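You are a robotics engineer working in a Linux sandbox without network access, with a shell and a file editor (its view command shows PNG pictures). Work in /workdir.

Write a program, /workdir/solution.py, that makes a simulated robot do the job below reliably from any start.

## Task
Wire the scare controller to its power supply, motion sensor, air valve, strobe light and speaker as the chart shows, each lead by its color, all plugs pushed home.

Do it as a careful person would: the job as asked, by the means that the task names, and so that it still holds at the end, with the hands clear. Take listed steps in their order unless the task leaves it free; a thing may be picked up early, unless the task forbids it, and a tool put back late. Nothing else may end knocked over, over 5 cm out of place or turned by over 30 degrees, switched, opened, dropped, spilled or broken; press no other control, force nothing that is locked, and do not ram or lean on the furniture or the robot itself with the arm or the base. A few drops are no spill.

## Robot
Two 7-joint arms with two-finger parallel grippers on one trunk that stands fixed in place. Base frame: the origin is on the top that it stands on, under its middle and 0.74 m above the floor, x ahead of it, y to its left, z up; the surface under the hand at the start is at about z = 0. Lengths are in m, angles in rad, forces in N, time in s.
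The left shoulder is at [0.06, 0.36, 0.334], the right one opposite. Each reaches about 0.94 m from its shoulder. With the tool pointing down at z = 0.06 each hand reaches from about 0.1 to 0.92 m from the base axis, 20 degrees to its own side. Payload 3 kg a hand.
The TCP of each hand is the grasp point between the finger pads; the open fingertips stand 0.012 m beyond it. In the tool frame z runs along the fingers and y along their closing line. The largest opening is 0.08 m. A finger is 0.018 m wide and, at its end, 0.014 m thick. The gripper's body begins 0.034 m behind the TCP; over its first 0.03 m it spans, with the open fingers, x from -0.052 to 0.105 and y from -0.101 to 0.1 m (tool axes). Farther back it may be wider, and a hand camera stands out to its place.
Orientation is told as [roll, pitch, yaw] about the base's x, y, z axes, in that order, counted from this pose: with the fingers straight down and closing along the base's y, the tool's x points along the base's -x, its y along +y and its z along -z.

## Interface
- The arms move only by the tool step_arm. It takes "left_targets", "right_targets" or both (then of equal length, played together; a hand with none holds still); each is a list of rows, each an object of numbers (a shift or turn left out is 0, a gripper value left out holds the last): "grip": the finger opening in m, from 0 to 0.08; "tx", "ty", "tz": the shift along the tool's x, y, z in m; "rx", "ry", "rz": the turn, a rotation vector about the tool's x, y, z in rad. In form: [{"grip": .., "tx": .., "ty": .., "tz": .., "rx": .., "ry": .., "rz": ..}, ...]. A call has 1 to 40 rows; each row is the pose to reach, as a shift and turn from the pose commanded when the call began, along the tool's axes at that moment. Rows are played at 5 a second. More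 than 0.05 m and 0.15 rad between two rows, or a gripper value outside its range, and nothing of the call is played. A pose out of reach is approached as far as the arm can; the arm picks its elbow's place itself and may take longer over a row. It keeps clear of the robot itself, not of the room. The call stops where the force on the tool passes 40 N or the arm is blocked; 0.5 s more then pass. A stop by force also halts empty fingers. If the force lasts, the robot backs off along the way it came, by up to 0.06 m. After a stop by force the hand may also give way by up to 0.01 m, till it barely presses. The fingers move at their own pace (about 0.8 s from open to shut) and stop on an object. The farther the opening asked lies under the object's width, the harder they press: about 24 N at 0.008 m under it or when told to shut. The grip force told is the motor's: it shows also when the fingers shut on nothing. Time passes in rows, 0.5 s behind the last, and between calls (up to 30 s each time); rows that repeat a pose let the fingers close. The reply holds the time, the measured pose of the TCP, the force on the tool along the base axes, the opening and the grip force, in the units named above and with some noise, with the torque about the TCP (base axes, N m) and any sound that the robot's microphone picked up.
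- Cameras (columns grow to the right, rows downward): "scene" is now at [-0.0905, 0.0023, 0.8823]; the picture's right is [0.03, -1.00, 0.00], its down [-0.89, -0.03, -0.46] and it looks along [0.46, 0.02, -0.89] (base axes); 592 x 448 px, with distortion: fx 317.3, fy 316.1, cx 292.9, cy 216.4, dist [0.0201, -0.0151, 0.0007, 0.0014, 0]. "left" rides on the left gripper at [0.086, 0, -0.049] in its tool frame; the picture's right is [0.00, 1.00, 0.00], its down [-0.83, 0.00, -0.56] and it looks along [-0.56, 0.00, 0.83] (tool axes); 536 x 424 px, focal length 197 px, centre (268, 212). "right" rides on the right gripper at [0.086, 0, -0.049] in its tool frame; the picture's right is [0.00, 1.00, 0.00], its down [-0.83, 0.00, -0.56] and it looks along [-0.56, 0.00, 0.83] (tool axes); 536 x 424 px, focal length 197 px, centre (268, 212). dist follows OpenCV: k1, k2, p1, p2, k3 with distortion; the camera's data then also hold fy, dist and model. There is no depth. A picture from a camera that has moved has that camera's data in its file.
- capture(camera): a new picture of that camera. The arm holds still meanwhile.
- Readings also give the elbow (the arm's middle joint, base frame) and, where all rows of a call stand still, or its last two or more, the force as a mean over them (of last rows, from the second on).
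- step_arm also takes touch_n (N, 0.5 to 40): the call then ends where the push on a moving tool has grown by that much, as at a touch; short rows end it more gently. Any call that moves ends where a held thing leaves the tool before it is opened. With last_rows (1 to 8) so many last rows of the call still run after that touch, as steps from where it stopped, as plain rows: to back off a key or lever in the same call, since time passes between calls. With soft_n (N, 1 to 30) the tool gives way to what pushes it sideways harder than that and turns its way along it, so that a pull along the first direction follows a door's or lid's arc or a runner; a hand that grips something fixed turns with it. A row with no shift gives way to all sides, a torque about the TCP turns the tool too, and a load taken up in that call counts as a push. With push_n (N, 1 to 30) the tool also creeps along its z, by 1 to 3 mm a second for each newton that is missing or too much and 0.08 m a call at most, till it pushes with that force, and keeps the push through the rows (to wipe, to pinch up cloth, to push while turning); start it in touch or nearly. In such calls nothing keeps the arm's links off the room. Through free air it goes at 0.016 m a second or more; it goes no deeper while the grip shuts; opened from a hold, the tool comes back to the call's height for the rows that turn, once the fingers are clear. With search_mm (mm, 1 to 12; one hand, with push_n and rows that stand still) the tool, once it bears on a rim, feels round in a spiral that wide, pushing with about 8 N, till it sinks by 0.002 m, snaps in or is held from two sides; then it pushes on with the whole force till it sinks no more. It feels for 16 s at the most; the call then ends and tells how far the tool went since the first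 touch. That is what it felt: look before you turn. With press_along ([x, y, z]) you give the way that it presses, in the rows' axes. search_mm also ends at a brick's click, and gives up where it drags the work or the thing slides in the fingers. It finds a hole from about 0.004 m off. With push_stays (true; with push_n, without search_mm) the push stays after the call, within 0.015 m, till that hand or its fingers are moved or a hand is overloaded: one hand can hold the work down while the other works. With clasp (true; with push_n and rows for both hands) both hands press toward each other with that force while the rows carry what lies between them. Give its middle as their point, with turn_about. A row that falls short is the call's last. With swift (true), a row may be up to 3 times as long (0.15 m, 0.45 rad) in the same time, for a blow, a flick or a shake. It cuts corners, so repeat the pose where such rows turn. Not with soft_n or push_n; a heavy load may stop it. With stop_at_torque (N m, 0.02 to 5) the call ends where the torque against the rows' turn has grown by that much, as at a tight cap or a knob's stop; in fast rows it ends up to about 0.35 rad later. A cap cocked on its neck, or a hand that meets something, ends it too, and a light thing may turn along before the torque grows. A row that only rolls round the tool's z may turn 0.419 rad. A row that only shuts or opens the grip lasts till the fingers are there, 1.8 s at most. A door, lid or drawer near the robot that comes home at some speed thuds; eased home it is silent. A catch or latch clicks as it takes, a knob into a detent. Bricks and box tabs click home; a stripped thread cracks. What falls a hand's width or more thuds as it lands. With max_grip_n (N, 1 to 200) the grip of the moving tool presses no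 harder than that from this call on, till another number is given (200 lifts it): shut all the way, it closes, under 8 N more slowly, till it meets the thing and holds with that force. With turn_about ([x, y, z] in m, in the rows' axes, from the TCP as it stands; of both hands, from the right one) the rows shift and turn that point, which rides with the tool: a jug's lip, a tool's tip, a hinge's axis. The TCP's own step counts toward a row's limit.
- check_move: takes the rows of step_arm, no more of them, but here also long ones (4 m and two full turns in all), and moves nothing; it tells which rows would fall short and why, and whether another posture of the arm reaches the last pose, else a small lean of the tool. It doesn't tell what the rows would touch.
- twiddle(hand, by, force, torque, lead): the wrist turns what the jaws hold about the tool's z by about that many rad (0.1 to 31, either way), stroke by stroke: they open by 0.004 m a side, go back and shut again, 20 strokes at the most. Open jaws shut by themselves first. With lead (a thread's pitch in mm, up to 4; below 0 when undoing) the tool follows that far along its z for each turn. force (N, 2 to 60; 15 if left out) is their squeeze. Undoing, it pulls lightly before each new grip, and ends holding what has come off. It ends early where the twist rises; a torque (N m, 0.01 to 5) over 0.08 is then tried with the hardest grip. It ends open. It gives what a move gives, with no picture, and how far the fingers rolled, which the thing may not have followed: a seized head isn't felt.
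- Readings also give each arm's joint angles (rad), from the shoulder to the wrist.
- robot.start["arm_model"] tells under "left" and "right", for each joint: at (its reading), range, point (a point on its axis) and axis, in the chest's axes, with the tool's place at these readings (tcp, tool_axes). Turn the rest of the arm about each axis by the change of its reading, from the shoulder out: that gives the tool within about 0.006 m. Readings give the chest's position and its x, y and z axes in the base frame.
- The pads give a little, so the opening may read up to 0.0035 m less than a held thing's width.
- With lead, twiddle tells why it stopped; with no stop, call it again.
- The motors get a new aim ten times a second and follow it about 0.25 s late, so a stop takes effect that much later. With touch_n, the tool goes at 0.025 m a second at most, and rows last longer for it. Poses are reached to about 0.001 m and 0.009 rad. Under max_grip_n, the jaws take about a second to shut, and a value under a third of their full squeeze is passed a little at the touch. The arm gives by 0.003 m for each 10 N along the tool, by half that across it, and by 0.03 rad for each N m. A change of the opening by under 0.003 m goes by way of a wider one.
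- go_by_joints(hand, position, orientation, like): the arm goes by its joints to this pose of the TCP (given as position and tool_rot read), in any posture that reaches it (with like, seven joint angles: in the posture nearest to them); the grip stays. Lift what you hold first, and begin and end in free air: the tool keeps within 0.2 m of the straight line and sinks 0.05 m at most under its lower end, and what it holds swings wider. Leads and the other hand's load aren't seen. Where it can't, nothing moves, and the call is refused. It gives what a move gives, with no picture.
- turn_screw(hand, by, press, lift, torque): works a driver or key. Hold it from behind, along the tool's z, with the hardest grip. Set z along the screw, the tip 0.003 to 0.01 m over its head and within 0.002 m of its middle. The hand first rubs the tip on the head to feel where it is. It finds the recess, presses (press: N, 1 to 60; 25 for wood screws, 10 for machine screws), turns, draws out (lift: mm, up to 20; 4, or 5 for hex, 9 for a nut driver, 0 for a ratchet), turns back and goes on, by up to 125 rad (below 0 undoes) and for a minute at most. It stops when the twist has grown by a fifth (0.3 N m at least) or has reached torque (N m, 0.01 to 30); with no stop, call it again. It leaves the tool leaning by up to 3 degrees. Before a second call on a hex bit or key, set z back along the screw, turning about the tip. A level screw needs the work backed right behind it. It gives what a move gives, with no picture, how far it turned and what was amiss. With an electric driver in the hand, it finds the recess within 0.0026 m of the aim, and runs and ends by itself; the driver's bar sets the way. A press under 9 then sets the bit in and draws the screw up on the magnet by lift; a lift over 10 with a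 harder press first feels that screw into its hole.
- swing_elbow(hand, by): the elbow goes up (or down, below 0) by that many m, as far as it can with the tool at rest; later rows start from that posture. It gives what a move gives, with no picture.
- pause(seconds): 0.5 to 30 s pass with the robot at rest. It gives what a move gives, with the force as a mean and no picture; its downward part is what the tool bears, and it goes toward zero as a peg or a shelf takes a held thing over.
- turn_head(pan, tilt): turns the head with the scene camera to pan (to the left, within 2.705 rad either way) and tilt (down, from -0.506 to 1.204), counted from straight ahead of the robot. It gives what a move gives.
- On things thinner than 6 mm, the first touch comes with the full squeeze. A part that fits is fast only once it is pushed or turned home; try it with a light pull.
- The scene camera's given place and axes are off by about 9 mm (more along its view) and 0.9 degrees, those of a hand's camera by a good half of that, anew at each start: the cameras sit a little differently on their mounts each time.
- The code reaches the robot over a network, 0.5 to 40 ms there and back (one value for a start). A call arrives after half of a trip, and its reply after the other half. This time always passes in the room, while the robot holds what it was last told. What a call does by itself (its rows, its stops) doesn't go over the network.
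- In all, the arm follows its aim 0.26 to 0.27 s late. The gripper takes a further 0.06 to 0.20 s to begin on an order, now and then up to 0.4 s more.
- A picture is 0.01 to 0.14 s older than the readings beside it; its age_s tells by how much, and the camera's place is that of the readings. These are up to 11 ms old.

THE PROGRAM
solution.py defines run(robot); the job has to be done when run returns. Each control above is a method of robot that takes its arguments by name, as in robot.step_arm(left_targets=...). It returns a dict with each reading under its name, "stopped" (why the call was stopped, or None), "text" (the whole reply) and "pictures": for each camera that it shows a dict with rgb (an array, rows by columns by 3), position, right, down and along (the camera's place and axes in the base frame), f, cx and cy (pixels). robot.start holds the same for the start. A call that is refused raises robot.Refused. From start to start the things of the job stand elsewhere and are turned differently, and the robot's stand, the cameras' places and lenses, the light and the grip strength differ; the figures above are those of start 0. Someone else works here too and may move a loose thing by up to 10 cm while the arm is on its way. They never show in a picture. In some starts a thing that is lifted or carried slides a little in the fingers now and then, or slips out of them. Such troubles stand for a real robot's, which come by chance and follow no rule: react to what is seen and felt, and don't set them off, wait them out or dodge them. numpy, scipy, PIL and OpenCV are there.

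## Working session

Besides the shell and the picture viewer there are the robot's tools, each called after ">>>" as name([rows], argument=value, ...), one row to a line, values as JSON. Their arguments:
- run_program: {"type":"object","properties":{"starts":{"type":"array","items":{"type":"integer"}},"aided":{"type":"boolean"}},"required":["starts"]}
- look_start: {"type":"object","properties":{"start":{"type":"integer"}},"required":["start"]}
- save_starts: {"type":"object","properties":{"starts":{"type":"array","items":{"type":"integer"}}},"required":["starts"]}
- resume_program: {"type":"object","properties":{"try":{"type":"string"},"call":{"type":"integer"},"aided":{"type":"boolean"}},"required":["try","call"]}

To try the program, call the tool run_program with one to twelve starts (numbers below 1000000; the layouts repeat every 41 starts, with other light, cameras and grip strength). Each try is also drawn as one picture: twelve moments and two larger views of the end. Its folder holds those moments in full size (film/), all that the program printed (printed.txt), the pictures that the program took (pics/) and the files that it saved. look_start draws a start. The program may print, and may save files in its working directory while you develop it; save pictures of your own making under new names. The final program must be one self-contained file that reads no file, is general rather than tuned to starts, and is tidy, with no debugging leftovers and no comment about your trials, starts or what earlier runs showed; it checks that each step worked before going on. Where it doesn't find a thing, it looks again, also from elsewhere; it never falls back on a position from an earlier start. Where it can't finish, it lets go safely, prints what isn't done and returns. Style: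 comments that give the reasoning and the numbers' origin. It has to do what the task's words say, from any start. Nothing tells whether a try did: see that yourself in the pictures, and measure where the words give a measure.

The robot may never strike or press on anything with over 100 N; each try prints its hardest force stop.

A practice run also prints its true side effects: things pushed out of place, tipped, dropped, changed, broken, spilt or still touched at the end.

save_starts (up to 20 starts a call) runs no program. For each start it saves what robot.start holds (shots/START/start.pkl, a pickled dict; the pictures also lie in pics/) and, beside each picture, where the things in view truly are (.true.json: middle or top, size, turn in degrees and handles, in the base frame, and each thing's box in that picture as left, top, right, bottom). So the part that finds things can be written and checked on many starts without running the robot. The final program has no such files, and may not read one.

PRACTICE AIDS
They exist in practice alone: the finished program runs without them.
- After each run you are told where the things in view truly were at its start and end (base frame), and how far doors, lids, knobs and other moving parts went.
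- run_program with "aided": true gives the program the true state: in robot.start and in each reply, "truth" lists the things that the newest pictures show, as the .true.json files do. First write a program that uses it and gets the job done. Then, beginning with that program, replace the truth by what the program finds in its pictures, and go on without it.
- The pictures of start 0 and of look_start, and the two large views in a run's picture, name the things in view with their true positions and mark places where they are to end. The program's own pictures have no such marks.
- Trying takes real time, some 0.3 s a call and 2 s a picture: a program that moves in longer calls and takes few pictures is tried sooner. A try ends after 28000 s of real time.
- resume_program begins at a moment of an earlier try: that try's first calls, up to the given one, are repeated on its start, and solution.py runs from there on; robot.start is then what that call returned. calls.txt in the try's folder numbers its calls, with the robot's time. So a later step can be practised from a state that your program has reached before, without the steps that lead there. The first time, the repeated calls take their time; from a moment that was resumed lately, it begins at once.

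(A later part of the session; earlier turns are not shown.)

```bash
cd /workdir/dev; cat p5_hand.py p6_plan.py
```

```text
# ---------------------------------------------------------------- moving
class Trouble(Exception):
    """A step did not work out; the bench is looked at anew."""


class Hand:
    """One arm.  Every move is reckoned from the measured pose, so errors don't add up."""

    def __init__(self, job, name, side):
        self.job, self.robot, self.name, self.side = job, job.robot, name, side
        self.mount = np.zeros(6)
        self.yaw = 0.0                   # counted on through half turns, like the wrist joint

    def read(self, what):
        return np.array(self.job.reading[f"{self.name}_{what}"], float)

    @property
    def pose(self):
        yaw, roll, pitch = Rotation.from_euler("xyz", self.read("tool_rot")).as_euler("ZXY")
        return make_pose(self.read("position"), self.yaw + wrap(yaw - self.yaw), -pitch, roll)

    @property
    def width(self):
        return float(self.read("gripper_width"))

    def span(self, pose):
        """From the shoulder to the wrist, which lies 0.207 m up the tool and 0.088 m aside."""
        axes = tool_axes(pose)
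        x, y, z = (pose[:3] - 0.207 * axes[:, 2] - shoulder(self.side)) @ axes
        return np.hypot(np.hypot(x, y) - 0.088, z)

    def roll(self, pose):
        """About how far the last joint is turned in."""
        arm = pose[:3] - 0.207 * tool_axes(pose)[:, 2] - shoulder(self.side)
        return self.side * (np.arctan2(arm[1], arm[0]) - pose[3])

    def reaches(self, pose, margin=0.0):
        """A quick judgement from the arm's model.  The elbow's range gives spans of 0.213 to
        0.719 m, but under 0.25 m the arm swings its elbow out; it rolls from -2.08 to 3.65 rad."""
        return 0.25 + margin < self.span(pose) < 0.708 - margin and -1.9 < self.roll(pose) < 3.4

    def rows(self, poses, grip=None):
        start = self.pose
        axes = tool_axes(start)
        rows = []
        for pose in poses:
            shift = axes.T @ (pose[:3] - start[:3])
            turn = Rotation.from_matrix(axes.T @ tool_axes(pose)).as_rotvec()
            row = dict(zip(("tx", "ty", "tz", "rx", "ry", "rz"), map(float, np.r_[shift, turn])))
            if grip is not None:
                row["grip"] = float(grip)
            rows.append(row)
        return {self.name + "_targets": rows}

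    def path(self, waypoints, step, turn):
        poses, last = [], self.pose
        for pose in waypoints:
            change = pose - last
            count = max(np.linalg.norm(change[:3]) / step, np.linalg.norm(change[3:]) / turn, 1)
            poses += list(np.linspace(last, pose, int(np.ceil(count)) + 1)[1:])
            last = pose
        return poses

    def can_follow(self, *waypoints):
        try:
            reply = self.robot.check_move(**self.rows(self.path(waypoints, 0.25, 1.0)))
        except self.robot.Refused:
            return False
        return "fall short" not in reply["text"]

    def play(self, poses, grip=None, **options):
        """One call; tells whether it ran to its end."""
        reply = self.job.reading = self.robot.step_arm(**self.rows(poses, grip), **options)
        self.yaw = poses[-1][3]
        self.yaw = self.pose[3]
        return not reply["stopped"] and "out of reach" not in reply["text"]

    def try_move(self, *waypoints, grip=None, step=0.04, hold=0, **options):
        poses = self.path(waypoints, step, 0.125) + [waypoints[-1]] * hold
        while poses:
            # A call has 40 rows at most, and its rotation vectors must stay under half a turn.
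            turned = np.cumsum(np.linalg.norm(np.diff([self.pose, *poses], axis=0)[:, 3:], axis=1))
            count = min(40, np.searchsorted(turned, 2.7))
            if not self.play(poses[:count], grip, **options):
                return False
            poses = poses[count:]
        return True

    def move(self, *waypoints, **options):
        if not self.try_move(*waypoints, **options):
            raise Trouble(self.job.reading["stopped"] or "a pose is out of reach")

    def travel(self, pose):
        """Go to a pose high over the bench and arrive with the elbow upright.  Left to
        itself, the elbow wanders from move to move, and in time it would meet the wall."""
        if self.pose[2] < 0.15:
            self.move(at_height(self.pose, 0.16))
        inward = -self.roll(make_pose(pose[:3]))
        turn = Rotation.from_matrix(tool_axes(pose) @ DOWN).as_euler("xyz")
        try:
            self.job.reading = self.robot.go_by_joints(
                hand=self.name, position=pose[:3].tolist(), orientation=turn.tolist(),
                like=[inward, 0.3, 0.0, 1.9, 0.0, 1.2, inward])
            self.yaw = pose[3]
        except self.robot.Refused:
            note("go_by_joints refused")
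            self.move(pose)
        if self.job.reading["stopped"]:
            raise Trouble(self.job.reading["stopped"])

    def grip(self, opening):
        self.play([self.pose], opening)

    def look(self):
        view = View(self.robot.capture(camera=self.name)["pictures"][self.name], self.mount)
        if self.job.board:
            for box in (PLATE, DEVICES):
                view.mark(view.dark, self.job.board.to_base(box_corners(box)))
        pose, inner = self.pose, self.width / 2
        for side in (1, -1):
            pad = ((-0.0095, 0.0095), (side * (inner - 0.001), side * (inner + 0.015)), (-0.012, 0.0125))
            view.mark(view.pads, pose[:3] + box_corners(pad) @ tool_axes(pose).T)
        view.dark |= view.pads
        return view


# ---------------------------------------------------------------- planning
LEAN = 0.26          # lifts the hand's front over the devices, and keeps its camera off the bench
CARRY_Z = 0.105      # the hand and a held plug pass over the devices
STAND_OFF = 0.020    # from a plug's body to the device before the push: the longer pins are 14 mm
ACROSS, REVERSED, ALONG, CABLE = "across", "reversed", "along", "cable"
HELD_WIDTH = {ACROSS: (0.0110, 0.0156), REVERSED: (0.0110, 0.0156), ALONG: (0.022, 0.035),
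              CABLE: (-1.0, 0.0055)}


@functools.lru_cache(None)
def hand_outline(opening):
    """Points on the hand's underside, in tool axes."""
    inner = opening / 2

    def patch(xs, ys, z):
        return [(x, side * y, z) for x in xs for y in ys for side in (1, -1)]

    return np.array(
        patch((-0.009, 0.0, 0.009), inner + np.array([0.0, 0.007, 0.014]), 0.012)    # fingertips
        + patch((-0.009, 0.009), [inner + 0.016], -0.008)
        + patch((-0.011, 0.011), [inner + 0.022], -0.02)
        + patch((-0.018, 0.018), np.linspace(0.0, 0.101, 11), -0.034)                # palm
        + patch((-0.032, 0.032), np.linspace(0.0, 0.104, 5), -0.06)
        + patch([-0.052], (0.0, 0.02), -0.045)                                       # its nose
        + patch(np.linspace(0.03, 0.104, 7), (0.0, 0.012, 0.024), -0.036))           # camera


class Obstacles:
    """Boxes that stand on the bench, each turned about the vertical."""

    def __init__(self, board, filled, plugs):
        self.boxes = []
        for box in FIXTURES:
            self.add(board.origin, board.yaw, box)
        for socket in filled:            # with the stiff first piece of its cable
            self.add(board.socket(socket), board.yaw, ((-0.05, 0.0), (-0.008, 0.008), (0, 0.0495)))
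        for side in (1, -1):             # the arms' bases, with the room that they are given
            self.add(shoulder(side), 0.0, ((-0.2, 0.095), (-0.095, 0.095), (0, 0.4)))
        self.add(np.zeros(3), 0.0, ((-0.2, 0.06), (-0.055, 0.055), (0, 1.0)))        # the mast
        for plug in plugs:
            top = plug.centre[2] + 0.008
            self.add(plug.centre, plug.yaw, ((-0.016, 0.016), (-0.0078, 0.0078), (0, top)))
            self.add(plug.centre, plug.yaw, ((-0.028, 0.028), (-0.003, 0.003), (0, top - 0.005)))
        self.boxes = np.array(self.boxes)

    def add(self, origin, yaw, box):
        middle = origin + turn_z(yaw) @ np.mean(box, axis=1)
        self.boxes.append([*middle[:2], np.cos(yaw), np.sin(yaw), *np.ptp(box[:2], axis=1) / 2, box[2][1]])

    def gap(self, pose, opening):
        """The least room between the hand and any of them; below 0 they touch."""
        points = pose[:3] + hand_outline(opening) @ tool_axes(pose).T
        x, y, cos, sin, half_x, half_y, top = self.boxes.T[:, :, None]
        dx, dy = points[:, 0] - x, points[:, 1] - y
        return np.maximum.reduce([abs(dx * cos + dy * sin) - half_x,
                                  abs(dy * cos - dx * sin) - half_y, points[:, 2] - top]).min()


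@dataclasses.dataclass
class Grasp:
    """One way to take a plug, or its cable.

    ACROSS takes the body by its sides with the pin ahead: only so can it be plugged in.  The
    hand is 0.2 m long in the way it closes, so next to the board or in a crowd that doesn't
    fit; then the plug is first laid elsewhere, taken REVERSED, ALONG its body or by its CABLE.
    """
    hand: Hand
    kind: str
    turn: float                          # from the plug's heading to the tool's
    lean: float
    opening: float
    low: float = 0.0015                  # from the plug's underside up to the fingertips
    aside: float = 0.0                   # shifts the fingers across the plug
    cost: float = 0.0

    def pose(self, plug, near):
        """The pose in which the fingers shut; near is a yaw that settles the whole turns."""
        yaw = near + wrap(plug.yaw + self.turn - near)
        pose = make_pose(plug.place([0.0, self.aside, 0.0]), yaw, self.lean)
        if self.kind == ALONG:           # the fingertips pass just over the pin and the sleeve
            back = 0.0157
        else:
            radius = 0.002 if self.kind == CABLE else PLUG_HALF_WIDTH
            back = 0.012 + (self.low - radius + 0.009 * np.sin(self.lean)) / np.cos(self.lean)
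        return shifted(pose, -back * tool_axes(pose)[:, 2])


@dataclasses.dataclass
class Step:
    """Take the thing (a plug, or a spot on its cable); then plug it in, or lay it down."""
    cost: float
    grasp: Grasp
    thing: Plug
    yaw: float                           # of the tool as it takes hold
    socket: int
    place: np.ndarray = None             # the tool's pose for laying it down
    roll: float = 0.0                    # of the tool at the socket


def socket_pose(board, socket, held, gap, roll):
    """The tool's pose with the held plug (given in tool axes) level and gap short of home."""
    lean = np.clip(np.arctan2(held.axes[2, 0], -held.axes[0, 0]), 0.05, 0.5)
    pose = make_pose(board.socket(socket), board.yaw, lean, roll)
    pin = tool_axes(pose) @ held.place([PLUG_HALF_LENGTH + 0.006, 0.0, 0.0])
    return shifted(pose, (0.006 - gap) * heading(board.yaw) - pin)


def in_tool_axes(plug, pose):
    axes = tool_axes(pose)
    return Plug(plug.colour, (plug.centre - pose[:3]) @ axes, axes.T @ plug.axes)


class Planner:
    """Chooses the next step for one plug, given the bench as it lies."""

    def __init__(self, job, bench, plug, socket):
        self.job, self.board, self.bench, self.plug, self.socket = job, job.board, bench, plug, socket
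        self.loose = [p for plugs in bench.plugs.values() for p in plugs if p is not plug]
        self.obstacles = Obstacles(self.board, job.filled, self.loose)
        left, right = job.wiring[plug.colour]
        self.side = 1 if socket == left else -1
        self.mate = right if socket == left else left
        # The lead's far end: the other socket, the other plug, or out of sight.
        self.anchored = self.mate in job.filled
        self.far_end = next((p.centre for p in self.loose if p.colour == plug.colour), None)
        if self.anchored:
            self.far_end = self.board.socket(self.mate) - 0.04 * heading(self.board.yaw)
        self.ways_in = {(hand, lean): roll for hand in job.hands for lean in (LEAN, 0.17, 0.35, 0.09)
                        if (roll := self.roll_at_socket(hand, lean)) is not None}

    def roll_at_socket(self, hand, lean):
        """The least roll about the pin with which this hand reaches the socket, or None."""
        flat = Plug(None, [0.0, 0.0, PLUG_HALF_WIDTH], np.eye(3))
        held = in_tool_axes(flat, Grasp(hand, ACROSS, 0.0, lean, 0.0).pose(flat, 0.0))
        for roll in -hand.side * np.arange(0.0, 0.25, 0.04):
            poses = [socket_pose(self.board, self.socket, held, gap, roll) for gap in (0, STAND_OFF)]
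            if all(hand.reaches(p) and self.obstacles.gap(p, 0.024) > 0.002 for p in poses):
                return roll
        return None

    def mishaps(self, *key):
        return self.job.mishaps[(self.socket, *key)]

    def holds(self, grasp, thing, margin=0.0):
        """The tool's poses (they differ by whole turns) in which this grasp is clear to make."""
        # A cable lies easiest if its plug is turned to the board from its own side.
        poses = [grasp.pose(thing, self.side * np.pi / 2 + turns) for turns in (0, -self.side * 2 * np.pi)]
        poses = [pose for pose in poses if grasp.hand.reaches(pose, margin)
                 and grasp.hand.reaches(at_height(pose, CARRY_Z), margin)]
        least = margin + (0.0 if grasp.kind == ALONG else 0.0015)
        return poses if poses and self.obstacles.gap(poses[0], grasp.opening) > least else []

    def in_the_way(self, grasp, thing):
        """How much cable (0 to 1) lies where the fingers come down and close."""
        pose = grasp.pose(thing, 0.0)
        inner = {ALONG: 0.014, CABLE: 0.0}.get(grasp.kind, 0.0105)
        across = np.arange(inner, grasp.opening / 2 + 0.016, 0.002)
        points = np.array([(x, side * y, 0.012) for x in np.arange(-0.01, 0.011, 0.002)
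                           for y in across for side in (1, -1)])
        own = thing.colour if grasp.kind in (ALONG, CABLE) else None
        return min(1.0, 8 * self.bench.cables(pose[:3] + points @ tool_axes(pose).T, own).mean())

    def rate(self, grasp, thing):
        """The grasp's steps without their sequel, with what speaks against them as cost."""
        poses = self.holds(grasp, thing)
        if not poses:
            return []
        # Fingertips 4.5 mm up pass over a lying cable, but hold less of the plug.
        high = grasp.kind == ALONG or grasp.low > 0.004
        cost = (grasp.cost + (0.4 if high else 2.0) * self.in_the_way(grasp, thing)
                + 0.3 * (self.obstacles.gap(poses[0], grasp.opening) < 0.003)
                + 0.1 * (grasp.hand is not self.job.hand) + 0.5 * (grasp.hand.span(poses[0]) < 0.3)
                + 0.5 * self.mishaps(grasp.kind) + 0.5 * self.mishaps(grasp.kind, grasp.hand))
        if grasp.kind != CABLE and thing.covered > 0.05:
            cost += 2.0
        return [Step(cost, grasp, thing, pose[3], self.socket) for pose in poses]

    @staticmethod
    def by_the_sides(hand, kind, lean):
        turn = 0.0 if kind == ACROSS else np.pi
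        return [Grasp(hand, kind, turn, lean, opening, low, aside,
                      abs(lean - LEAN) + 0.12 * (low > 0.002) + 0.06 * (opening < 0.025) + 20 * abs(aside))
                for opening, aside in ((0.028, 0.0), (0.022, 0.0), (0.024, 0.002), (0.024, -0.002))
                for low in (0.0015, 0.0045)]

    def plug_in(self):
        """The best step that takes the plug straight to its socket, or None."""
        steps = []
        for (hand, lean), roll in self.ways_in.items():
            for grasp in self.by_the_sides(hand, ACROSS, lean):
                for step in self.rate(grasp, self.plug):
                    step.roll = roll
                    step.cost += abs(roll) + 0.6 * (self.side * step.yaw < -np.pi / 2)
                    steps.append(step)
        return min(steps, key=lambda step: step.cost, default=None)

    def ready(self, centre, yaw):
        """Whether a plug that lay there could be taken to its socket, with room to spare."""
        plug = Plug(None, centre, turn_z(yaw))
        return any(self.holds(Grasp(hand, ACROSS, 0.0, lean, 0.034), plug, 0.008)
                   for hand, lean in self.ways_in if lean == LEAN or (hand, LEAN) not in self.ways_in)

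    def spots(self, trailing):
        """(cost, centre, yaw) of places to lay the plug down, the cheapest first."""
        plug = self.plug
        grid = np.mgrid[-0.34:-0.09:0.015, -0.40:0.35:0.015].reshape(2, -1).T
        centres = self.board.to_base(np.c_[grid, np.full(len(grid), PLUG_HALF_WIDTH)])
        shift = (centres - plug.centre)[:, :2]
        distance = np.linalg.norm(shift, axis=1)
        if trailing:                     # a dragged plug ends up pointing back the way it came
            yaws = np.arctan2(-shift[:, 1], -shift[:, 0])[:, None]
            cost = np.where(distance < 0.06, 9.0, 0.0)[:, None]
        else:
            turns = np.linspace(-0.9, 0.9, 7)
            yaws = np.tile(plug.yaw + turns, (len(centres), 1))
            cost = 0.35 * abs(turns) + np.where(distance < 0.03, 9.0, 0.0)[:, None]
        cost = cost + 2.0 * distance[:, None]
        if self.far_end is not None:
            span = np.linalg.norm((centres - self.far_end)[:, :2], axis=1)
            pushed = np.linalg.norm((plug.centre - self.far_end)[:2]) - span
            taut = self.anchored & (span > CABLE_LENGTH[plug.colour] - 0.07)
            cost += (2.0 * np.maximum(pushed - 0.03, 0) * (not self.anchored) + 9.0 * taut)[:, None]
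        along = np.stack([np.cos(yaws), np.sin(yaws), 0 * yaws], axis=-1)
        aside = np.cross([0.0, 0.0, 1.0], along)
        under = [self.bench.cables(centres[:, None] + x * along + y * aside, plug.colour)
                 for x in (-0.024, -0.012, 0.0, 0.012, 0.024) for y in np.arange(-0.028, 0.029, 0.004)]
        cost += 5.0 * np.mean(under, axis=0)
        for other in self.loose:
            cost += 9.0 * (np.linalg.norm(centres - other.centre, axis=1) < 0.04)[:, None]
        for flat in np.argsort(cost, axis=None):
            at = np.unravel_index(flat, cost.shape)
            if cost[at] > 5.0:
                return
            centre, yaw = centres[at[0]], yaws[at]
            # Let go, the springy cable turns the plug part of the way back to where it would
            # point by itself; a lead bends over some 0.25 m when its end is moved sideways.
            free = yaw if trailing else plug.yaw + np.arctan((centre - plug.centre) @ plug.axes[:, 1] / 0.25)
            back = 0.6 * wrap(free - yaw)
            if all(self.ready(centre, yaw + turn) for turn in (min(back, 0) - 0.15, max(back, 0) + 0.15)):
                yield cost[at], centre, yaw

    def first_holds(self):
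        """The best step, still without its place, of each sort of grasp."""
        steps, plug = [], self.plug
        for hand in self.job.hands:
            sorts = [self.by_the_sides(hand, kind, lean) for kind in (ACROSS, REVERSED) for lean in (LEAN, 0.09)]
            sorts += [[Grasp(hand, ALONG, turn, lean, 0.040, aside=aside, cost=0.3 + 0.2 * lean + 20 * abs(aside))
                       for lean in (0.09, 0.25, 0.33, 0.40) for aside in (0.0, 0.002, -0.002)]
                      for turn in (np.pi / 2, -np.pi / 2)]
            for grasps in sorts if plug.match else []:
                rated = [step for grasp in grasps for step in self.rate(grasp, plug)]
                steps += [(step, 0.0) for step in sorted(rated, key=lambda step: step.cost)[:1]]
        course = self.bench.trace(plug.colour, plug.place([-0.025, 0.0, 0.0]), self.far_end)
        length = 0.025 + np.r_[0, np.cumsum(np.linalg.norm(np.diff(course, axis=0), axis=1))]
        own = self.bench.maps[plug.colour][self.bench.cell(course)]
        rated = []
        for i in range(6, len(course) - 6, 3):
            # Behind a plug in its socket the cable hangs in the air for about 0.1 m.
            if own[i - 3:i + 4].min() < 0.15 or (self.anchored and length[-1] - length[i] < 0.11):
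                continue
            dx, dy, _ = course[i - 5] - course[i + 5]
            spot = Plug(plug.colour, [*course[i, :2], 0.002], turn_z(np.arctan2(dy, dx)))
            for hand, turn in itertools.product(self.job.hands, (0.0, np.pi)):
                grasp = Grasp(hand, CABLE, turn, 0.0, 0.02, 0.0005, cost=0.8 + 3.0 * length[i])
                rated += [(step, length[i]) for step in self.rate(grasp, spot)]
        return steps + sorted(rated, key=lambda pair: pair[0].cost)[:12]

    def lay_elsewhere(self):
        """The best step that brings the plug to where it can be taken to its socket, or None."""
        spots = {trailing: list(itertools.islice(self.spots(trailing), 60)) for trailing in (False, True)}
        best = None
        for step, behind in self.first_holds():
            for cost, centre, yaw in spots[behind > 0.075]:
                if best and step.cost + cost >= best.cost:
                    break
                height = [0.0, 0.0, PLUG_HALF_WIDTH - 0.002] if behind else 0.0
                laid = Plug(None, centre - behind * heading(yaw) - height, turn_z(yaw))
                place = step.grasp.pose(laid, step.yaw)
                spare = CABLE_LENGTH[self.plug.colour] - behind - 0.05
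                if behind and self.anchored and np.linalg.norm(laid.centre - self.far_end) > spare:
                    continue
                if step.grasp.hand.reaches(place, 0.02) and self.obstacles.gap(place, step.grasp.opening) > 0.003:
                    best = dataclasses.replace(step, cost=step.cost + cost, place=place)
                    break
        return best

    def best_step(self):
        """Plug it in if that is easy; each move that it has had makes the choice less choosy."""
        direct = self.plug_in() if self.plug.match else None
        if direct and direct.cost < 0.8 + 0.4 * self.mishaps("moved"):
            return direct
        moved = self.lay_elsewhere()
        if moved:
            moved.cost += 0.8 + 0.3 * self.mishaps("moved")
        return min(filter(None, (direct, moved)), key=lambda step: step.cost, default=None)
```

```bash
cd /workdir/dev; cat p7_job.py harness.py logs.py seat.py
```

```text
# ---------------------------------------------------------------- the job
DOWNWARD = -0.594    # at this lean the hand's camera looks straight down


class Job:
    def __init__(self, robot):
        self.robot, self.reading = robot, robot.start
        self.hands = [Hand(self, "left", 1), Hand(self, "right", -1)]
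        self.hand = None                 # the one at work; the other waits up at its side
        self.board = self.wiring = self.colour = None
        self.filled = set()              # the sockets whose plugs have snapped in
        self.mishaps = collections.Counter()

    # ---- getting about
    def over_board(self, x, y, z, yaw=0.0, lean=0.0):
        return make_pose(self.board.to_base([x, y, z]), self.board.yaw + yaw, lean)

    def park(self, hand):
        if hand.pose[1] * hand.side < 0.0:
            hand.travel(make_pose([0.42, 0.06 * hand.side, 0.30]))
        hand.travel(make_pose([0.50, 0.33 * hand.side, 0.55]))

    def use(self, hand):
        """Only one arm at a time is over the bench, mostly on the other's side: there it has
        room to lean and turn, while close to its own base it has not."""
        if hand is not self.hand:
            if self.hand:
                self.park(self.hand)
            self.hand = hand
            hand.travel(make_pose([0.42, 0.06 * hand.side, 0.30]))

    def look_from(self, pose, hold=2):
        self.hand.try_move(pose, grip=0.08, hold=hold)
        return self.hand.look()

    # ---- learning the place
    def find_board(self):
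        for hand in self.hands:
            self.park(hand)
        self.board = rough_board(View(self.robot.start["pictures"]["scene"]))
        for pan in (0.0, 0.4, -0.4):
            if self.board is None:
                self.reading = self.robot.turn_head(pan=pan, tilt=1.05)
                self.board = rough_board(View(self.robot.capture(camera="scene")["pictures"]["scene"]))
        if self.board is None:
            raise Trouble("the controller is not in sight")

    def calibrate(self):
        """Measure the board and each hand camera's true mount on the empty sockets.  A mount's
        shift shows only when the hand turns, hence the slanted views."""
        sightings = []

        def sight(pose, rough=False):
            view = self.look_from(pose, hold=3)
            sockets = sight_sockets(view, self.board, rough)
            if len(sockets) >= 3:
                sightings.append((self.hand.name, view.picture, sockets))
                self.board, mounts, miss = adjust(self.board, sightings)
                dbg("sockets", list(sockets), self.board.origin, self.board.yaw, mounts[self.hand.name] * 1000, miss)
                for hand in self.hands:
                    hand.mount = mounts[hand.name]
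            return len(sockets) >= 3

        for hand in self.hands:
            self.use(hand)
            side = -hand.side
            self.read_wiring()
            if not any(sight(self.over_board(x, y, 0.15, 0.0, 0.2), rough=True)
                       for x, y in ((-0.05, 0.0), (-0.02, 0.02), (-0.08, -0.02))):
                raise Trouble("the controller's sockets are not in sight")
            views = [(-0.03, 0.04 * side, 0.115, -0.7 * side, 0.35), (-0.10, 0.0, 0.11, 0.0, -0.2),
                     (-0.03, -0.04 * side, 0.115, 0.7 * side, 0.35),
                     (-0.04, 0.21 * side - 0.03, 0.11, 0.0, 0.3)]
            if sum(sight(self.over_board(*view)) for view in views) < 3:
                raise Trouble("too few sockets were seen to measure the board")
        if self.wiring is None:
            raise Trouble("the chart could not be read")

    def read_wiring(self):
        for x, y in ((0.0, 0.0), (0.02, -0.04), (0.02, 0.04), (-0.03, 0.0)):
            if self.wiring is None:
                self.wiring = read_chart(self.look_from(self.over_board(x, y, 0.24, 0.0, 0.7), 0), self.board)

    def survey(self):
        """Two views from 0.3 m straight above cover the bench; a mishap shifts them a little."""
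        nudge = 0.03 * np.sin(2.0 * self.mishaps["look"])
        poses = [self.over_board(-0.03 - abs(nudge), y + nudge, 0.22, 0.0, DOWNWARD) for y in (0.13, -0.22)]
        for pose in poses:
            pose[1] = self.hand.side * max(self.hand.side * pose[1], -0.22)      # within reach
        poses.sort(key=lambda pose: abs(pose[1] - self.hand.pose[1]))
        self.hand.travel(poses[0])
        return Bench([self.look_from(pose) for pose in poses], self.board)

    # ---- choosing
    def loose_ends(self, bench, colour):
        """(plug, socket) for the lead's free ends: the left plug goes to the left socket."""
        sockets = [s for s in self.wiring[colour] if s not in self.filled]
        plugs = sorted(bench.plugs[colour], key=lambda plug: -plug.match)[:len(sockets)]
        if len(plugs) == len(sockets):
            return list(zip(sorted(plugs, key=lambda plug: -plug.centre[1]), sockets))
        # A plug is hidden.  It is taken to lie where its cable goes out of sight.
        if plugs:
            start = plugs[0].place([-0.025, 0.0, 0.0])
        elif len(sockets) == 1:
            start = self.board.socket(sum(self.wiring[colour]) - sockets[0]) - 0.03 * heading(self.board.yaw)
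        else:
            start = self.board.to_base(GRID.reshape(-1, 3)[bench.maps[colour].argmax()])
        course = bench.trace(colour, start)
        if len(course) < 20:
            return []
        dx, dy, _ = course[-1] - course[-10]
        hidden = Plug(colour, course[-1], turn_z(np.arctan2(dy, dx))).changed([0.025, 0, 0, 0, 0, 0])
        return list(zip(sorted(plugs + [hidden], key=lambda plug: -plug.centre[1]), sockets))

    def fate_of_mate(self, mate, plug, socket):
        """What speaks against plugging this end first: a stiff cable pushes its other plug away."""
        entry = self.board.socket(socket) - 0.04 * heading(self.board.yaw)
        pushed = np.linalg.norm(mate.centre - plug.centre) - np.linalg.norm(mate.centre - entry) - 0.10
        ends_at = mate.centre + pushed * mate.axes[:, 0]
        return 3.0 * max(pushed, 0.0) + 1.5 * (abs(ends_at[1]) > 0.36)

    def choose(self, bench):
        ends = {colour: self.loose_ends(bench, colour) for colour, sockets in self.wiring.items()
                if not self.filled.issuperset(sockets)}

        def depth(plug):
            return -self.board.from_base(plug.centre)[0]

        # One lead is finished before the next; the one nearest the board goes first, while
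        # no plugs stand out of the sockets above it.
        def urgency(colour):
            return (self.mishaps[colour] // 4, colour != self.colour,
                    min((depth(plug) for plug, _ in ends[colour]), default=1.0))

        for colour in sorted(ends, key=urgency):
            steps = []
            for plug, socket in ends[colour]:
                step = Planner(self, bench, plug, socket).best_step()
                if step:
                    step.cost += sum(self.fate_of_mate(mate, plug, socket)
                                     for mate, _ in ends[colour] if mate is not plug)
                    steps.append(step)
                dbg("option", colour, socket, plug.centre, round(np.degrees(plug.yaw)), "m%.2f c%.2f" % (plug.match, plug.covered), step and (round(step.cost, 2), step.grasp.kind, step.grasp.hand.name, step.place))
            if steps:
                self.colour = colour
                return min(steps, key=lambda step: step.cost)
        return None

    # ---- handling
    def aim(self, step, views):
        """The thing to be taken, as the close views show it."""
        thing = step.thing
        if step.grasp.kind == CABLE:
            across = np.arange(-0.008, 0.0081, 0.0005)
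            points = np.stack(np.meshgrid(np.arange(-0.006, 0.0061, 0.002), across, [0.0], indexing="ij"), -1)
            own = views[-1].sample(views[-1].shares[thing.colour], thing.place(points[:, :, 0])).mean(axis=0)
            if own.max() < 0.5:
                raise Trouble("the cable is not where it was")
            return thing.changed([0.0, np.average(across, weights=own ** 2), 0.0, 0.0, 0.0, 0.0])
        # One view can't tell height from distance; two, from different heights, can.
        spread = (0.003, 0.003, 0.002, 0.2, 0.1, 0.1) if len(views) > 1 else LYING
        plug = fit_plug(views, Plug(thing.colour, [*thing.centre[:2], 0.0075], turn_z(thing.yaw)), spread)
        dbg("aim", len(views), plug.centre, np.degrees([plug.yaw, np.arcsin(plug.axes[2, 0])]), "m%.2f c%.2f" % (plug.match, plug.covered), truth_near(plug))
        if plug.match < 0.6 or np.linalg.norm(plug.centre - thing.centre) > 0.012:
            raise Trouble("the plug is not where it was")
        plug.centre[2] = max(plug.centre[2], PLUG_HALF_WIDTH)
        return plug

    def take(self, step):
        """Come straight down on the thing, looking twice, and shut.  Gives it in tool axes."""
        hand, grasp, thing = self.hand, step.grasp, step.thing
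        pose = grasp.pose(thing, step.yaw)
        views = []
        for height in (0.09, 0.032):
            hand.move(shifted(pose, [0.0, 0.0, height]), grip=grasp.opening, hold=2)
            views.append(hand.look())
            thing = self.aim(step, views)
            pose = grasp.pose(thing, step.yaw)
        hand.move(shifted(pose, [0.0, 0.0, 0.017]))
        if not hand.try_move(pose, step=0.0025, touch_n=4.0) and hand.pose[2] > pose[2] + 0.003:
            raise Trouble("a finger landed on something")
        hand.grip(0.0)
        least, most = HELD_WIDTH[grasp.kind]
        if not least < hand.width < most:
            raise Trouble(f"the fingers shut to {hand.width:.4f} m")
        return in_tool_axes(thing, hand.pose)

    def lay_down(self, step):
        hand = self.hand
        lifted = shifted(hand.pose, [0.0, 0.0, 0.04])
        above = shifted(step.place, [0.0, 0.0, 0.04])
        hand.move(lifted, above, shifted(step.place, [0.0, 0.0, 0.012]), step=0.025)
        hand.try_move(shifted(step.place, [0.0, 0.0, 0.001]), step=0.003, touch_n=4.0)
        hand.grip(step.grasp.opening)
        self.mishaps[step.socket, "moved"] += 1

    def inspect(self, held):
        """How the plug sits between the fingers now, in tool axes."""
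        hand = self.hand
        view, pose = hand.look(), hand.pose
        axes = tool_axes(pose)
        # The pads centre and square the plug; it can only slide and tip between them.
        tip = np.arctan2(held.axes[2, 0], -held.axes[0, 0])
        square = Rotation.from_euler("y", tip).as_matrix() @ DOWN
        guess = Plug(held.colour, pose[:3] + axes @ (held.centre * [1, 0, 1]), axes @ square)
        plug = fit_plug([view], guess, (0.002, 0.0005, 0.003, 0.2, 0.12, 0.02))
        dbg("held", held.centre, np.degrees(tip), "prior", truth_near(guess), "seen", truth_near(plug), "m%.2f" % plug.match)
        # This view from behind is good to 1.5 mm and 4 degrees.  What was seen on the bench is
        # better than that, and stands unless the plug has plainly slipped.
        pin = [PLUG_HALF_LENGTH + 0.006, 0.0, 0.0]
        slipped = (abs((plug.place(pin) - guess.place(pin)) @ guess.axes[:, 2]) > 0.0022
                   or abs(plug.axes[:, 0] @ guess.axes[:, 2]) > 0.1)
        if slipped and plug.match > 0.7:
            note("slipped")
            guess = plug
        return in_tool_axes(guess, pose)

    def push(self, socket, held, roll):
        """Push the held plug into the socket; tells whether it was heard to snap in."""
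        hand, forward = self.hand, heading(self.board.yaw)

        def at(gap):
            return socket_pose(self.board, socket, held, gap, roll)

        def snapped():
            return "snap" in self.reading["text"].split("heard:")[-1] and "heard:" in self.reading["text"]

        # The joints stop a little beyond their aim, so the hand ends 1 mm off, each time in the
        # same way if it goes on in the same direction: it closes in along the pin, in stages.
        hand.move(at_height(at(0.04), 0.09), at(0.04), at(0.03), step=0.02)
        hand.move(at(STAND_OFF))
        # The pin slides in freely; a firm push on the rim would tip the plug in the fingers.
        if hand.try_move(at(0.005), step=0.002, touch_n=5.0):
            dbg("entered", (at(0.005)[:3] - hand.pose[:3]) * 1000)
            hand.try_move(at(-0.005), step=0.002, touch_n=16.0)
        dbg("pushed", (at(0)[:3] - hand.pose[:3]) * 1000, snapped())
        if snapped():
            return True
        hand.play([hand.pose] * 5, push_n=15.0, search_mm=6.0,
                  press_along=[float(v) for v in forward @ tool_axes(hand.pose)])
        note("searched", (at(0)[:3] - hand.pose[:3]) * 1000, snapped())
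        if snapped():
            return True
        hand.try_move(at(STAND_OFF), step=0.005)
        return False

    def plug_in(self, step, held):
        hand, socket = self.hand, step.socket
        # Drawing back along the cable while lifting keeps it slack.
        lifted = at_height(shifted(hand.pose, -0.015 * step.thing.axes[:, 0]), CARRY_Z)
        hand.move(shifted(hand.pose, [0.0, 0.0, 0.02]), lifted, step=0.025)
        for _ in range(2):
            hand.move(self.inspection_pose(socket), step=0.03, hold=1)
            held = self.inspect(held)
            if self.push(socket, held, step.roll):
                self.filled.add(socket)
                hand.grip(0.026)
                return
            hand.move(at_height(hand.pose, CARRY_Z), step=0.025)
        raise Trouble("the plug did not go in")

    def inspection_pose(self, socket):
        """In front of the socket, tipped so that the held plug shows against the bench."""
        pose = self.over_board(-0.11, SOCKET_Y[socket], CARRY_Z, 0.0, -0.5)
        for _ in range(30):
            if self.hand.reaches(pose, 0.005):
                break
            pose[1] -= 0.01 * np.sign(pose[1])
        return pose

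    def let_go(self):
        """Lay down whatever the hand holds, and lift it clear."""
        hand = self.hand
        if hand.width > 0.0005 and hand.read("grasp_force") > 3.0:
            if hand.pose[2] > 0.03:
                pose = hand.pose
                spot = self.board.from_base(pose[:3])
                spot[0] = min(spot[0], -0.13)
                above = make_pose(self.board.to_base(spot), pose[3], LEAN)
                hand.try_move(above, at_height(above, 0.035), step=0.025)
                hand.try_move(at_height(hand.pose, 0.019), step=0.003, touch_n=4.0)
            hand.grip(hand.width + 0.012)
        if hand.pose[2] < CARRY_Z:
            hand.try_move(shifted(hand.pose, [0.0, 0.0, 0.02]), at_height(hand.pose, 0.12), step=0.03)

    def carry_out(self, step):
        self.use(step.grasp.hand)
        pose = step.grasp.pose(step.thing, step.yaw)
        route = [shifted(pose, [0.0, 0.0, 0.09]), pose]
        if step.place is None:
            held = in_tool_axes(step.thing, pose)
            route += [route[0], self.inspection_pose(step.socket)]
            route += [socket_pose(self.board, step.socket, held, gap, step.roll) for gap in (STAND_OFF, -0.003)]
        else:
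            route += [step.place]
        if not self.hand.can_follow(*route):
            self.mishaps[step.socket, step.grasp.kind, self.hand] += 2
            raise Trouble("the arm can't make that move")
        held = self.take(step)
        if step.place is None:
            self.plug_in(step, held)
        else:
            self.lay_down(step)

    def wire(self):
        for _ in range(60):
            if len(self.filled) == len(SOCKETS):
                return
            if enough(self): return  # dbg(
            step = self.choose(self.survey())
            if step is None:
                self.mishaps["look"] += 1
                if self.mishaps["look"] > 5:
                    return
                continue
            note("step", self.reading["clock"], step.thing.colour, step.socket, step.grasp.kind, step.grasp.hand.name, "in" if step.place is None else "move", round(step.cost, 2))
            dbg(step.grasp, step.yaw, step.roll)
            try:
                self.carry_out(step)
            except Trouble as trouble:
                print(f"{step.thing.colour} lead: {trouble}")
                self.mishaps[step.socket, step.grasp.kind] += 1
                self.mishaps[step.thing.colour] += 1
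            self.let_go()


def run(robot):
    job = Job(robot)
    try:
        job.find_board()
        job.calibrate()
        job.wire()
    except (Trouble, robot.Refused) as trouble:
        print(f"Stopped: {trouble}")
    if job.hand:
        job.let_go()
        job.survey()  # dbg(
        job.park(job.hand)
    print("Sockets still empty:", sorted(set(range(10)) - job.filled))


# ---- development harness
import pickle as _pickle, time as _time, traceback as _tb
np.set_printoptions(suppress=True, precision=4, linewidth=220)
LOG = []
_out = open('log.txt', 'w'); _print = print
def dbg(*a): _print(*a, file=_out, flush=True)
def print(*a):
    dbg('>>', *a); NOTES.append('!! ' + ' '.join(map(str, a))[:60])
    if 'lead:' not in str(a[0]): _print(*a)
class _Spy:
    def __init__(s, robot):
        s._r = robot; s.start = robot.start; s.Refused = robot.Refused; s.last = robot.start; s.n = 0; s.checks = 0
        s.truth = robot.start.get('truth')
        LOG.append(('start', None, dict(robot.start)))
    def __getattr__(s, name):
        f = getattr(s._r, name)
        def call(**kw):
            s.n += 1
            r = f(**kw)
            if name == 'check_move':
                s.checks += 1
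                if 'fall short' in r['text'] and VERBOSE > 1: dbg('      check:', r['text'][:260].replace('\n', ' '))
                return r
            if name == 'capture':
                s.truth = r.get('truth')
                p = dict(r['pictures'][kw['camera']])
                LOG.append(('capture', s.n, dict(camera=kw['camera'], picture=p, truth=s.truth, reading={k: v for k, v in s.last.items() if k not in ('pictures', 'arm_model')})))
                if VERBOSE: dbg('    #%d picture %d %s' % (s.n, len(LOG) - 1, kw['camera']))
                return r
            s.last = r
            h = 'left' if 'left_targets' in kw or kw.get('hand') == 'left' else 'right'
            extra = [l for l in r['text'].split('\n') if not l.startswith(('left_', 'right_', 'chest', 'head', 'clock', 'left joint', 'right joint', 'stopped', 'hardest', 'stops so far'))]
            if VERBOSE: dbg('    #%d %s t=%.1f' % (s.n, h[0], r['clock']), r[h + '_position'], r[h + '_tool_rot'], 'F', r[h + '_ft_force'], 'w', r[h + '_gripper_width'], {k: v for k, v in kw.items() if 'targets' not in k and name != 'go_by_joints' and k != 'press_along'} or '', (r['stopped'] or '')[:110], ' '.join(extra)[:230], ('J %s' % r[h + '_joint angles']) if name == 'go_by_joints' else '')
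            return r
        return call
VERBOSE = 1
_run = run
def run(robot):
    global SPY
    SPY = _Spy(robot); t = _time.time()
    try:
        _run(SPY)
    except Exception:
        print(_tb.format_exc())
    finally:
        _print('; '.join(NOTES)[-1500:])
        print('calls', SPY.n, 'checks', SPY.checks, 'real s', round(_time.time() - t), 'clock', SPY.last['clock'])
        for e in LOG:
            if e[0] == 'capture': e[2]['picture']['rgb'] = cv2.imencode('.png', e[2]['picture']['rgb'])[1]
        _pickle.dump(LOG, open('log.pkl', 'wb'))
NOTES = []
def note(*a):
    dbg('==', *a); NOTES.append(' '.join(map(str, a[2:-1] if a[0] == 'step' else a)))
def truth_near(plug):
    T = [t for t in (SPY.truth or []) if t['name'] == plug.colour + ' plug']
    if not T: return ''
    t = min(T, key=lambda t: np.linalg.norm(plug.centre - t['centre']))
    c = plug.place([0.002 * (plug.colour in ('yellow', 'green')), 0, 0])
    return 'ERR %s tilt %s/%.0f yaw %s' % (((c - t['centre']) @ plug.axes * 1000).round(1), t['tilt'], 90 - np.degrees(np.arcsin(plug.axes[2, 0])), t['yaw'])
LIMIT = 700
def enough(job):
    return job.reading['clock'] > LIMIT or sum(n.startswith('!!') for n in NOTES[-12:]) >= 6
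import pickle,cv2,numpy as np
np.set_printoptions(suppress=True,precision=4,linewidth=200)
def load_log(run):
    L=pickle.load(open(f'/workdir/runs/{run}/log.pkl','rb'))
    for e in L:
        if e[0]=='capture': e[2]['picture']['rgb']=cv2.imdecode(e[2]['picture']['rgb'],1)
    return [e[2] for e in L]
def sheet(ims,cols=3,name='a',scale=1):
    ims=[cv2.resize(i,None,fx=scale,fy=scale,interpolation=cv2.INTER_CUBIC if scale>1 else cv2.INTER_AREA) if scale!=1 else i for i in ims]
    ims=[np.dstack([i]*3) if i.ndim==2 else i for i in ims]
    h=max(i.shape[0] for i in ims); w=max(i.shape[1] for i in ims)
    ims=[cv2.copyMakeBorder(np.ascontiguousarray(i),0,h-i.shape[0],0,w-i.shape[1],cv2.BORDER_CONSTANT) for i in ims]
    while len(ims)%cols: ims.append(ims[0]*0)
    cv2.imwrite(f'/workdir/tmp/{name}.png',np.vstack([np.hstack(ims[i:i+cols]) for i in range(0,len(ims),cols)])[:,:,::-1])
# when do plugs sit in sockets, by truth
from logs import *
import sys,re
SY=np.array([0.270, 0.170, 0.088, 0.044, 0.0, -0.044, -0.088, -0.170, -0.263, -0.370])
COL={0:'black',3:'black',1:'yellow',2:'yellow',4:'green',9:'green',5:'blue',8:'blue',6:'red',7:'red'}
for run in sys.argv[1:]:
    L=pickle.load(open(f'/workdir/runs/{run}/log.pkl','rb')); txt=open(f'/workdir/runs/{run}/log.txt').read().split('\n')
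    by=float([l for l in txt if l.startswith('sockets')][-1].split('] [')[1].split()[1])
    state={}; print(run,by); step=''
    for l in txt:
        if l.startswith('== step'): step=l
        m=re.search(r'picture (\d+)',l)
        if not m: continue
        e=L[int(m.group(1))][2]
        for t in e['truth'] or []:
            if t['name'].endswith('plug'):
                c=t['centre']
                for s in range(10):
                    if COL[s]==t['name'].split()[0]:
                        x=c[0]-0.002*(COL[s] in('yellow','green'))
                        if abs(c[1]-by-SY[s])<0.006 and abs(c[2]-0.042)<0.006 and x>0.42:
                            g=round((0.436-x)*1000)
                            if s in state and abs(state[s]-g)>1 or s not in state and g>1: print('   socket',s,'gap',g,'pic',m.group(1),'t',e['reading']['clock'],step)
                            state[s]=g
        for s in list(state):
            T=[t for t in e['truth'] or [] if t['name']==COL[s]+' plug']
            if len(T)==2 and not any(abs(t['centre'][1]-by-SY[s])<0.006 and abs(t['centre'][2]-0.042)<0.006 and t['centre'][0]>0.42 for t in T):
                print('   socket',s,'OUT pic',m.group(1),'t',e['reading']['clock'],step); del state[s]
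```

```bash
cd /workdir; ls -la runs/012_start*/ | head -80; cd dev; python3 seat.py 012_start0 012_start20 012_start3 012_start16 012_start5 012_start24
```

```text
runs/012_start0/:
total 28296
drwxr-xr-x  2 agent agent     4096 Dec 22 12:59 .
drwxr-xr-x 21 agent agent     4096 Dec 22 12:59 ..
-rw-r--r--  1 agent agent     7906 Jan  1  1970 calls.txt
-rw-r--r--  1 agent agent  1303487 Jan  1  1970 film.png
-rw-r--r--  1 agent agent 27525762 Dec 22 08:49 log.pkl
-rw-r--r--  1 agent agent    48060 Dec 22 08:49 log.txt
-rw-r--r--  1 agent agent      827 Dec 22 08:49 printed.txt
-rw-r--r--  1 agent agent    68634 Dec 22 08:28 solution.py

runs/012_start16/:
total 35908
drwxr-xr-x  2 agent agent     4096 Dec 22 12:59 .
drwxr-xr-x 21 agent agent     4096 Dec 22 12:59 ..
-rw-r--r--  1 agent agent     9727 Jan  1  1970 calls.txt
-rw-r--r--  1 agent agent  1307074 Jan  1  1970 film.png
-rw-r--r--  1 agent agent 35300618 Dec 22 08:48 log.pkl
-rw-r--r--  1 agent agent    58656 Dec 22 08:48 log.txt
-rw-r--r--  1 agent agent     1345 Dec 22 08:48 printed.txt
-rw-r--r--  1 agent agent    68634 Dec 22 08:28 solution.py

runs/012_start20/:
total 27560
drwxr-xr-x  2 agent agent     4096 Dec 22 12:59 .
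drwxr-xr-x 21 agent agent     4096 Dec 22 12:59 ..
-rw-r--r--  1 agent agent     7835 Jan  1  1970 calls.txt
-rw-r--r--  1 agent agent  1292465 Jan  1  1970 film.png
-rw-r--r--  1 agent agent 26784287 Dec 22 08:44 log.pkl
-rw-r--r--  1 agent agent    47588 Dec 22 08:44 log.txt
-rw-r--r--  1 agent agent      837 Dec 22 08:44 printed.txt
-rw-r--r--  1 agent agent    68634 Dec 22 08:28 solution.py

runs/012_start24/:
total 35068
drwxr-xr-x  2 agent agent     4096 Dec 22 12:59 .
drwxr-xr-x 21 agent agent     4096 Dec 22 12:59 ..
-rw-r--r--  1 agent agent    10166 Jan  1  1970 calls.txt
-rw-r--r--  1 agent agent  1279451 Jan  1  1970 film.png
-rw-r--r--  1 agent agent 34467372 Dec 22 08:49 log.pkl
-rw-r--r--  1 agent agent    61588 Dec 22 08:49 log.txt
-rw-r--r--  1 agent agent     1208 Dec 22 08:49 printed.txt
-rw-r--r--  1 agent agent    68634 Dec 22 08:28 solution.py

runs/012_start3/:
total 26892
drwxr-xr-x  2 agent agent     4096 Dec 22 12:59 .
drwxr-xr-x 21 agent agent     4096 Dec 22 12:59 ..
-rw-r--r--  1 agent agent     7518 Jan  1  1970 calls.txt
-rw-r--r--  1 agent agent  1300401 Jan  1  1970 film.png
-rw-r--r--  1 agent agent 26094960 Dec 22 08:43 log.pkl
-rw-r--r--  1 agent agent    45075 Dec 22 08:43 log.txt
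-rw-r--r--  1 agent agent      753 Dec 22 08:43 printed.txt
-rw-r--r--  1 agent agent    68634 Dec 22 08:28 solution.py

runs/012_start5/:
total 28184
drwxr-xr-x  2 agent agent     4096 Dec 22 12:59 .
drwxr-xr-x 21 agent agent     4096 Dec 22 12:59 ..
-rw-r--r--  1 agent agent     7557 Jan  1  1970 calls.txt
-rw-r--r--  1 agent agent  1289246 Jan  1  1970 film.png
-rw-r--r--  1 agent agent 27427979 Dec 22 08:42 log.pkl
-rw-r--r--  1 agent agent    45218 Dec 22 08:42 log.txt
-rw-r--r--  1 agent agent      671 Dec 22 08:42 printed.txt
-rw-r--r--  1 agent agent    68634 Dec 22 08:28 solution.py
012_start0 0.045
   socket 8 OUT pic 75 t 494.6 == step 478.3 black 3 across left in 0.52
012_start20 0.0951
   socket 3 OUT pic 80 t 519.6 == step 494.9 red 6 along right move 1.73
012_start3 0.0451
   socket 5 gap 6 pic 43 t 250.9 == step 236.8 yellow 2 across left in 0.0
   socket 8 gap 3 pic 43 t 250.9 == step 236.8 yellow 2 across left in 0.0
012_start16 -0.0552
012_start5 0.0447
012_start24 0.0445
```

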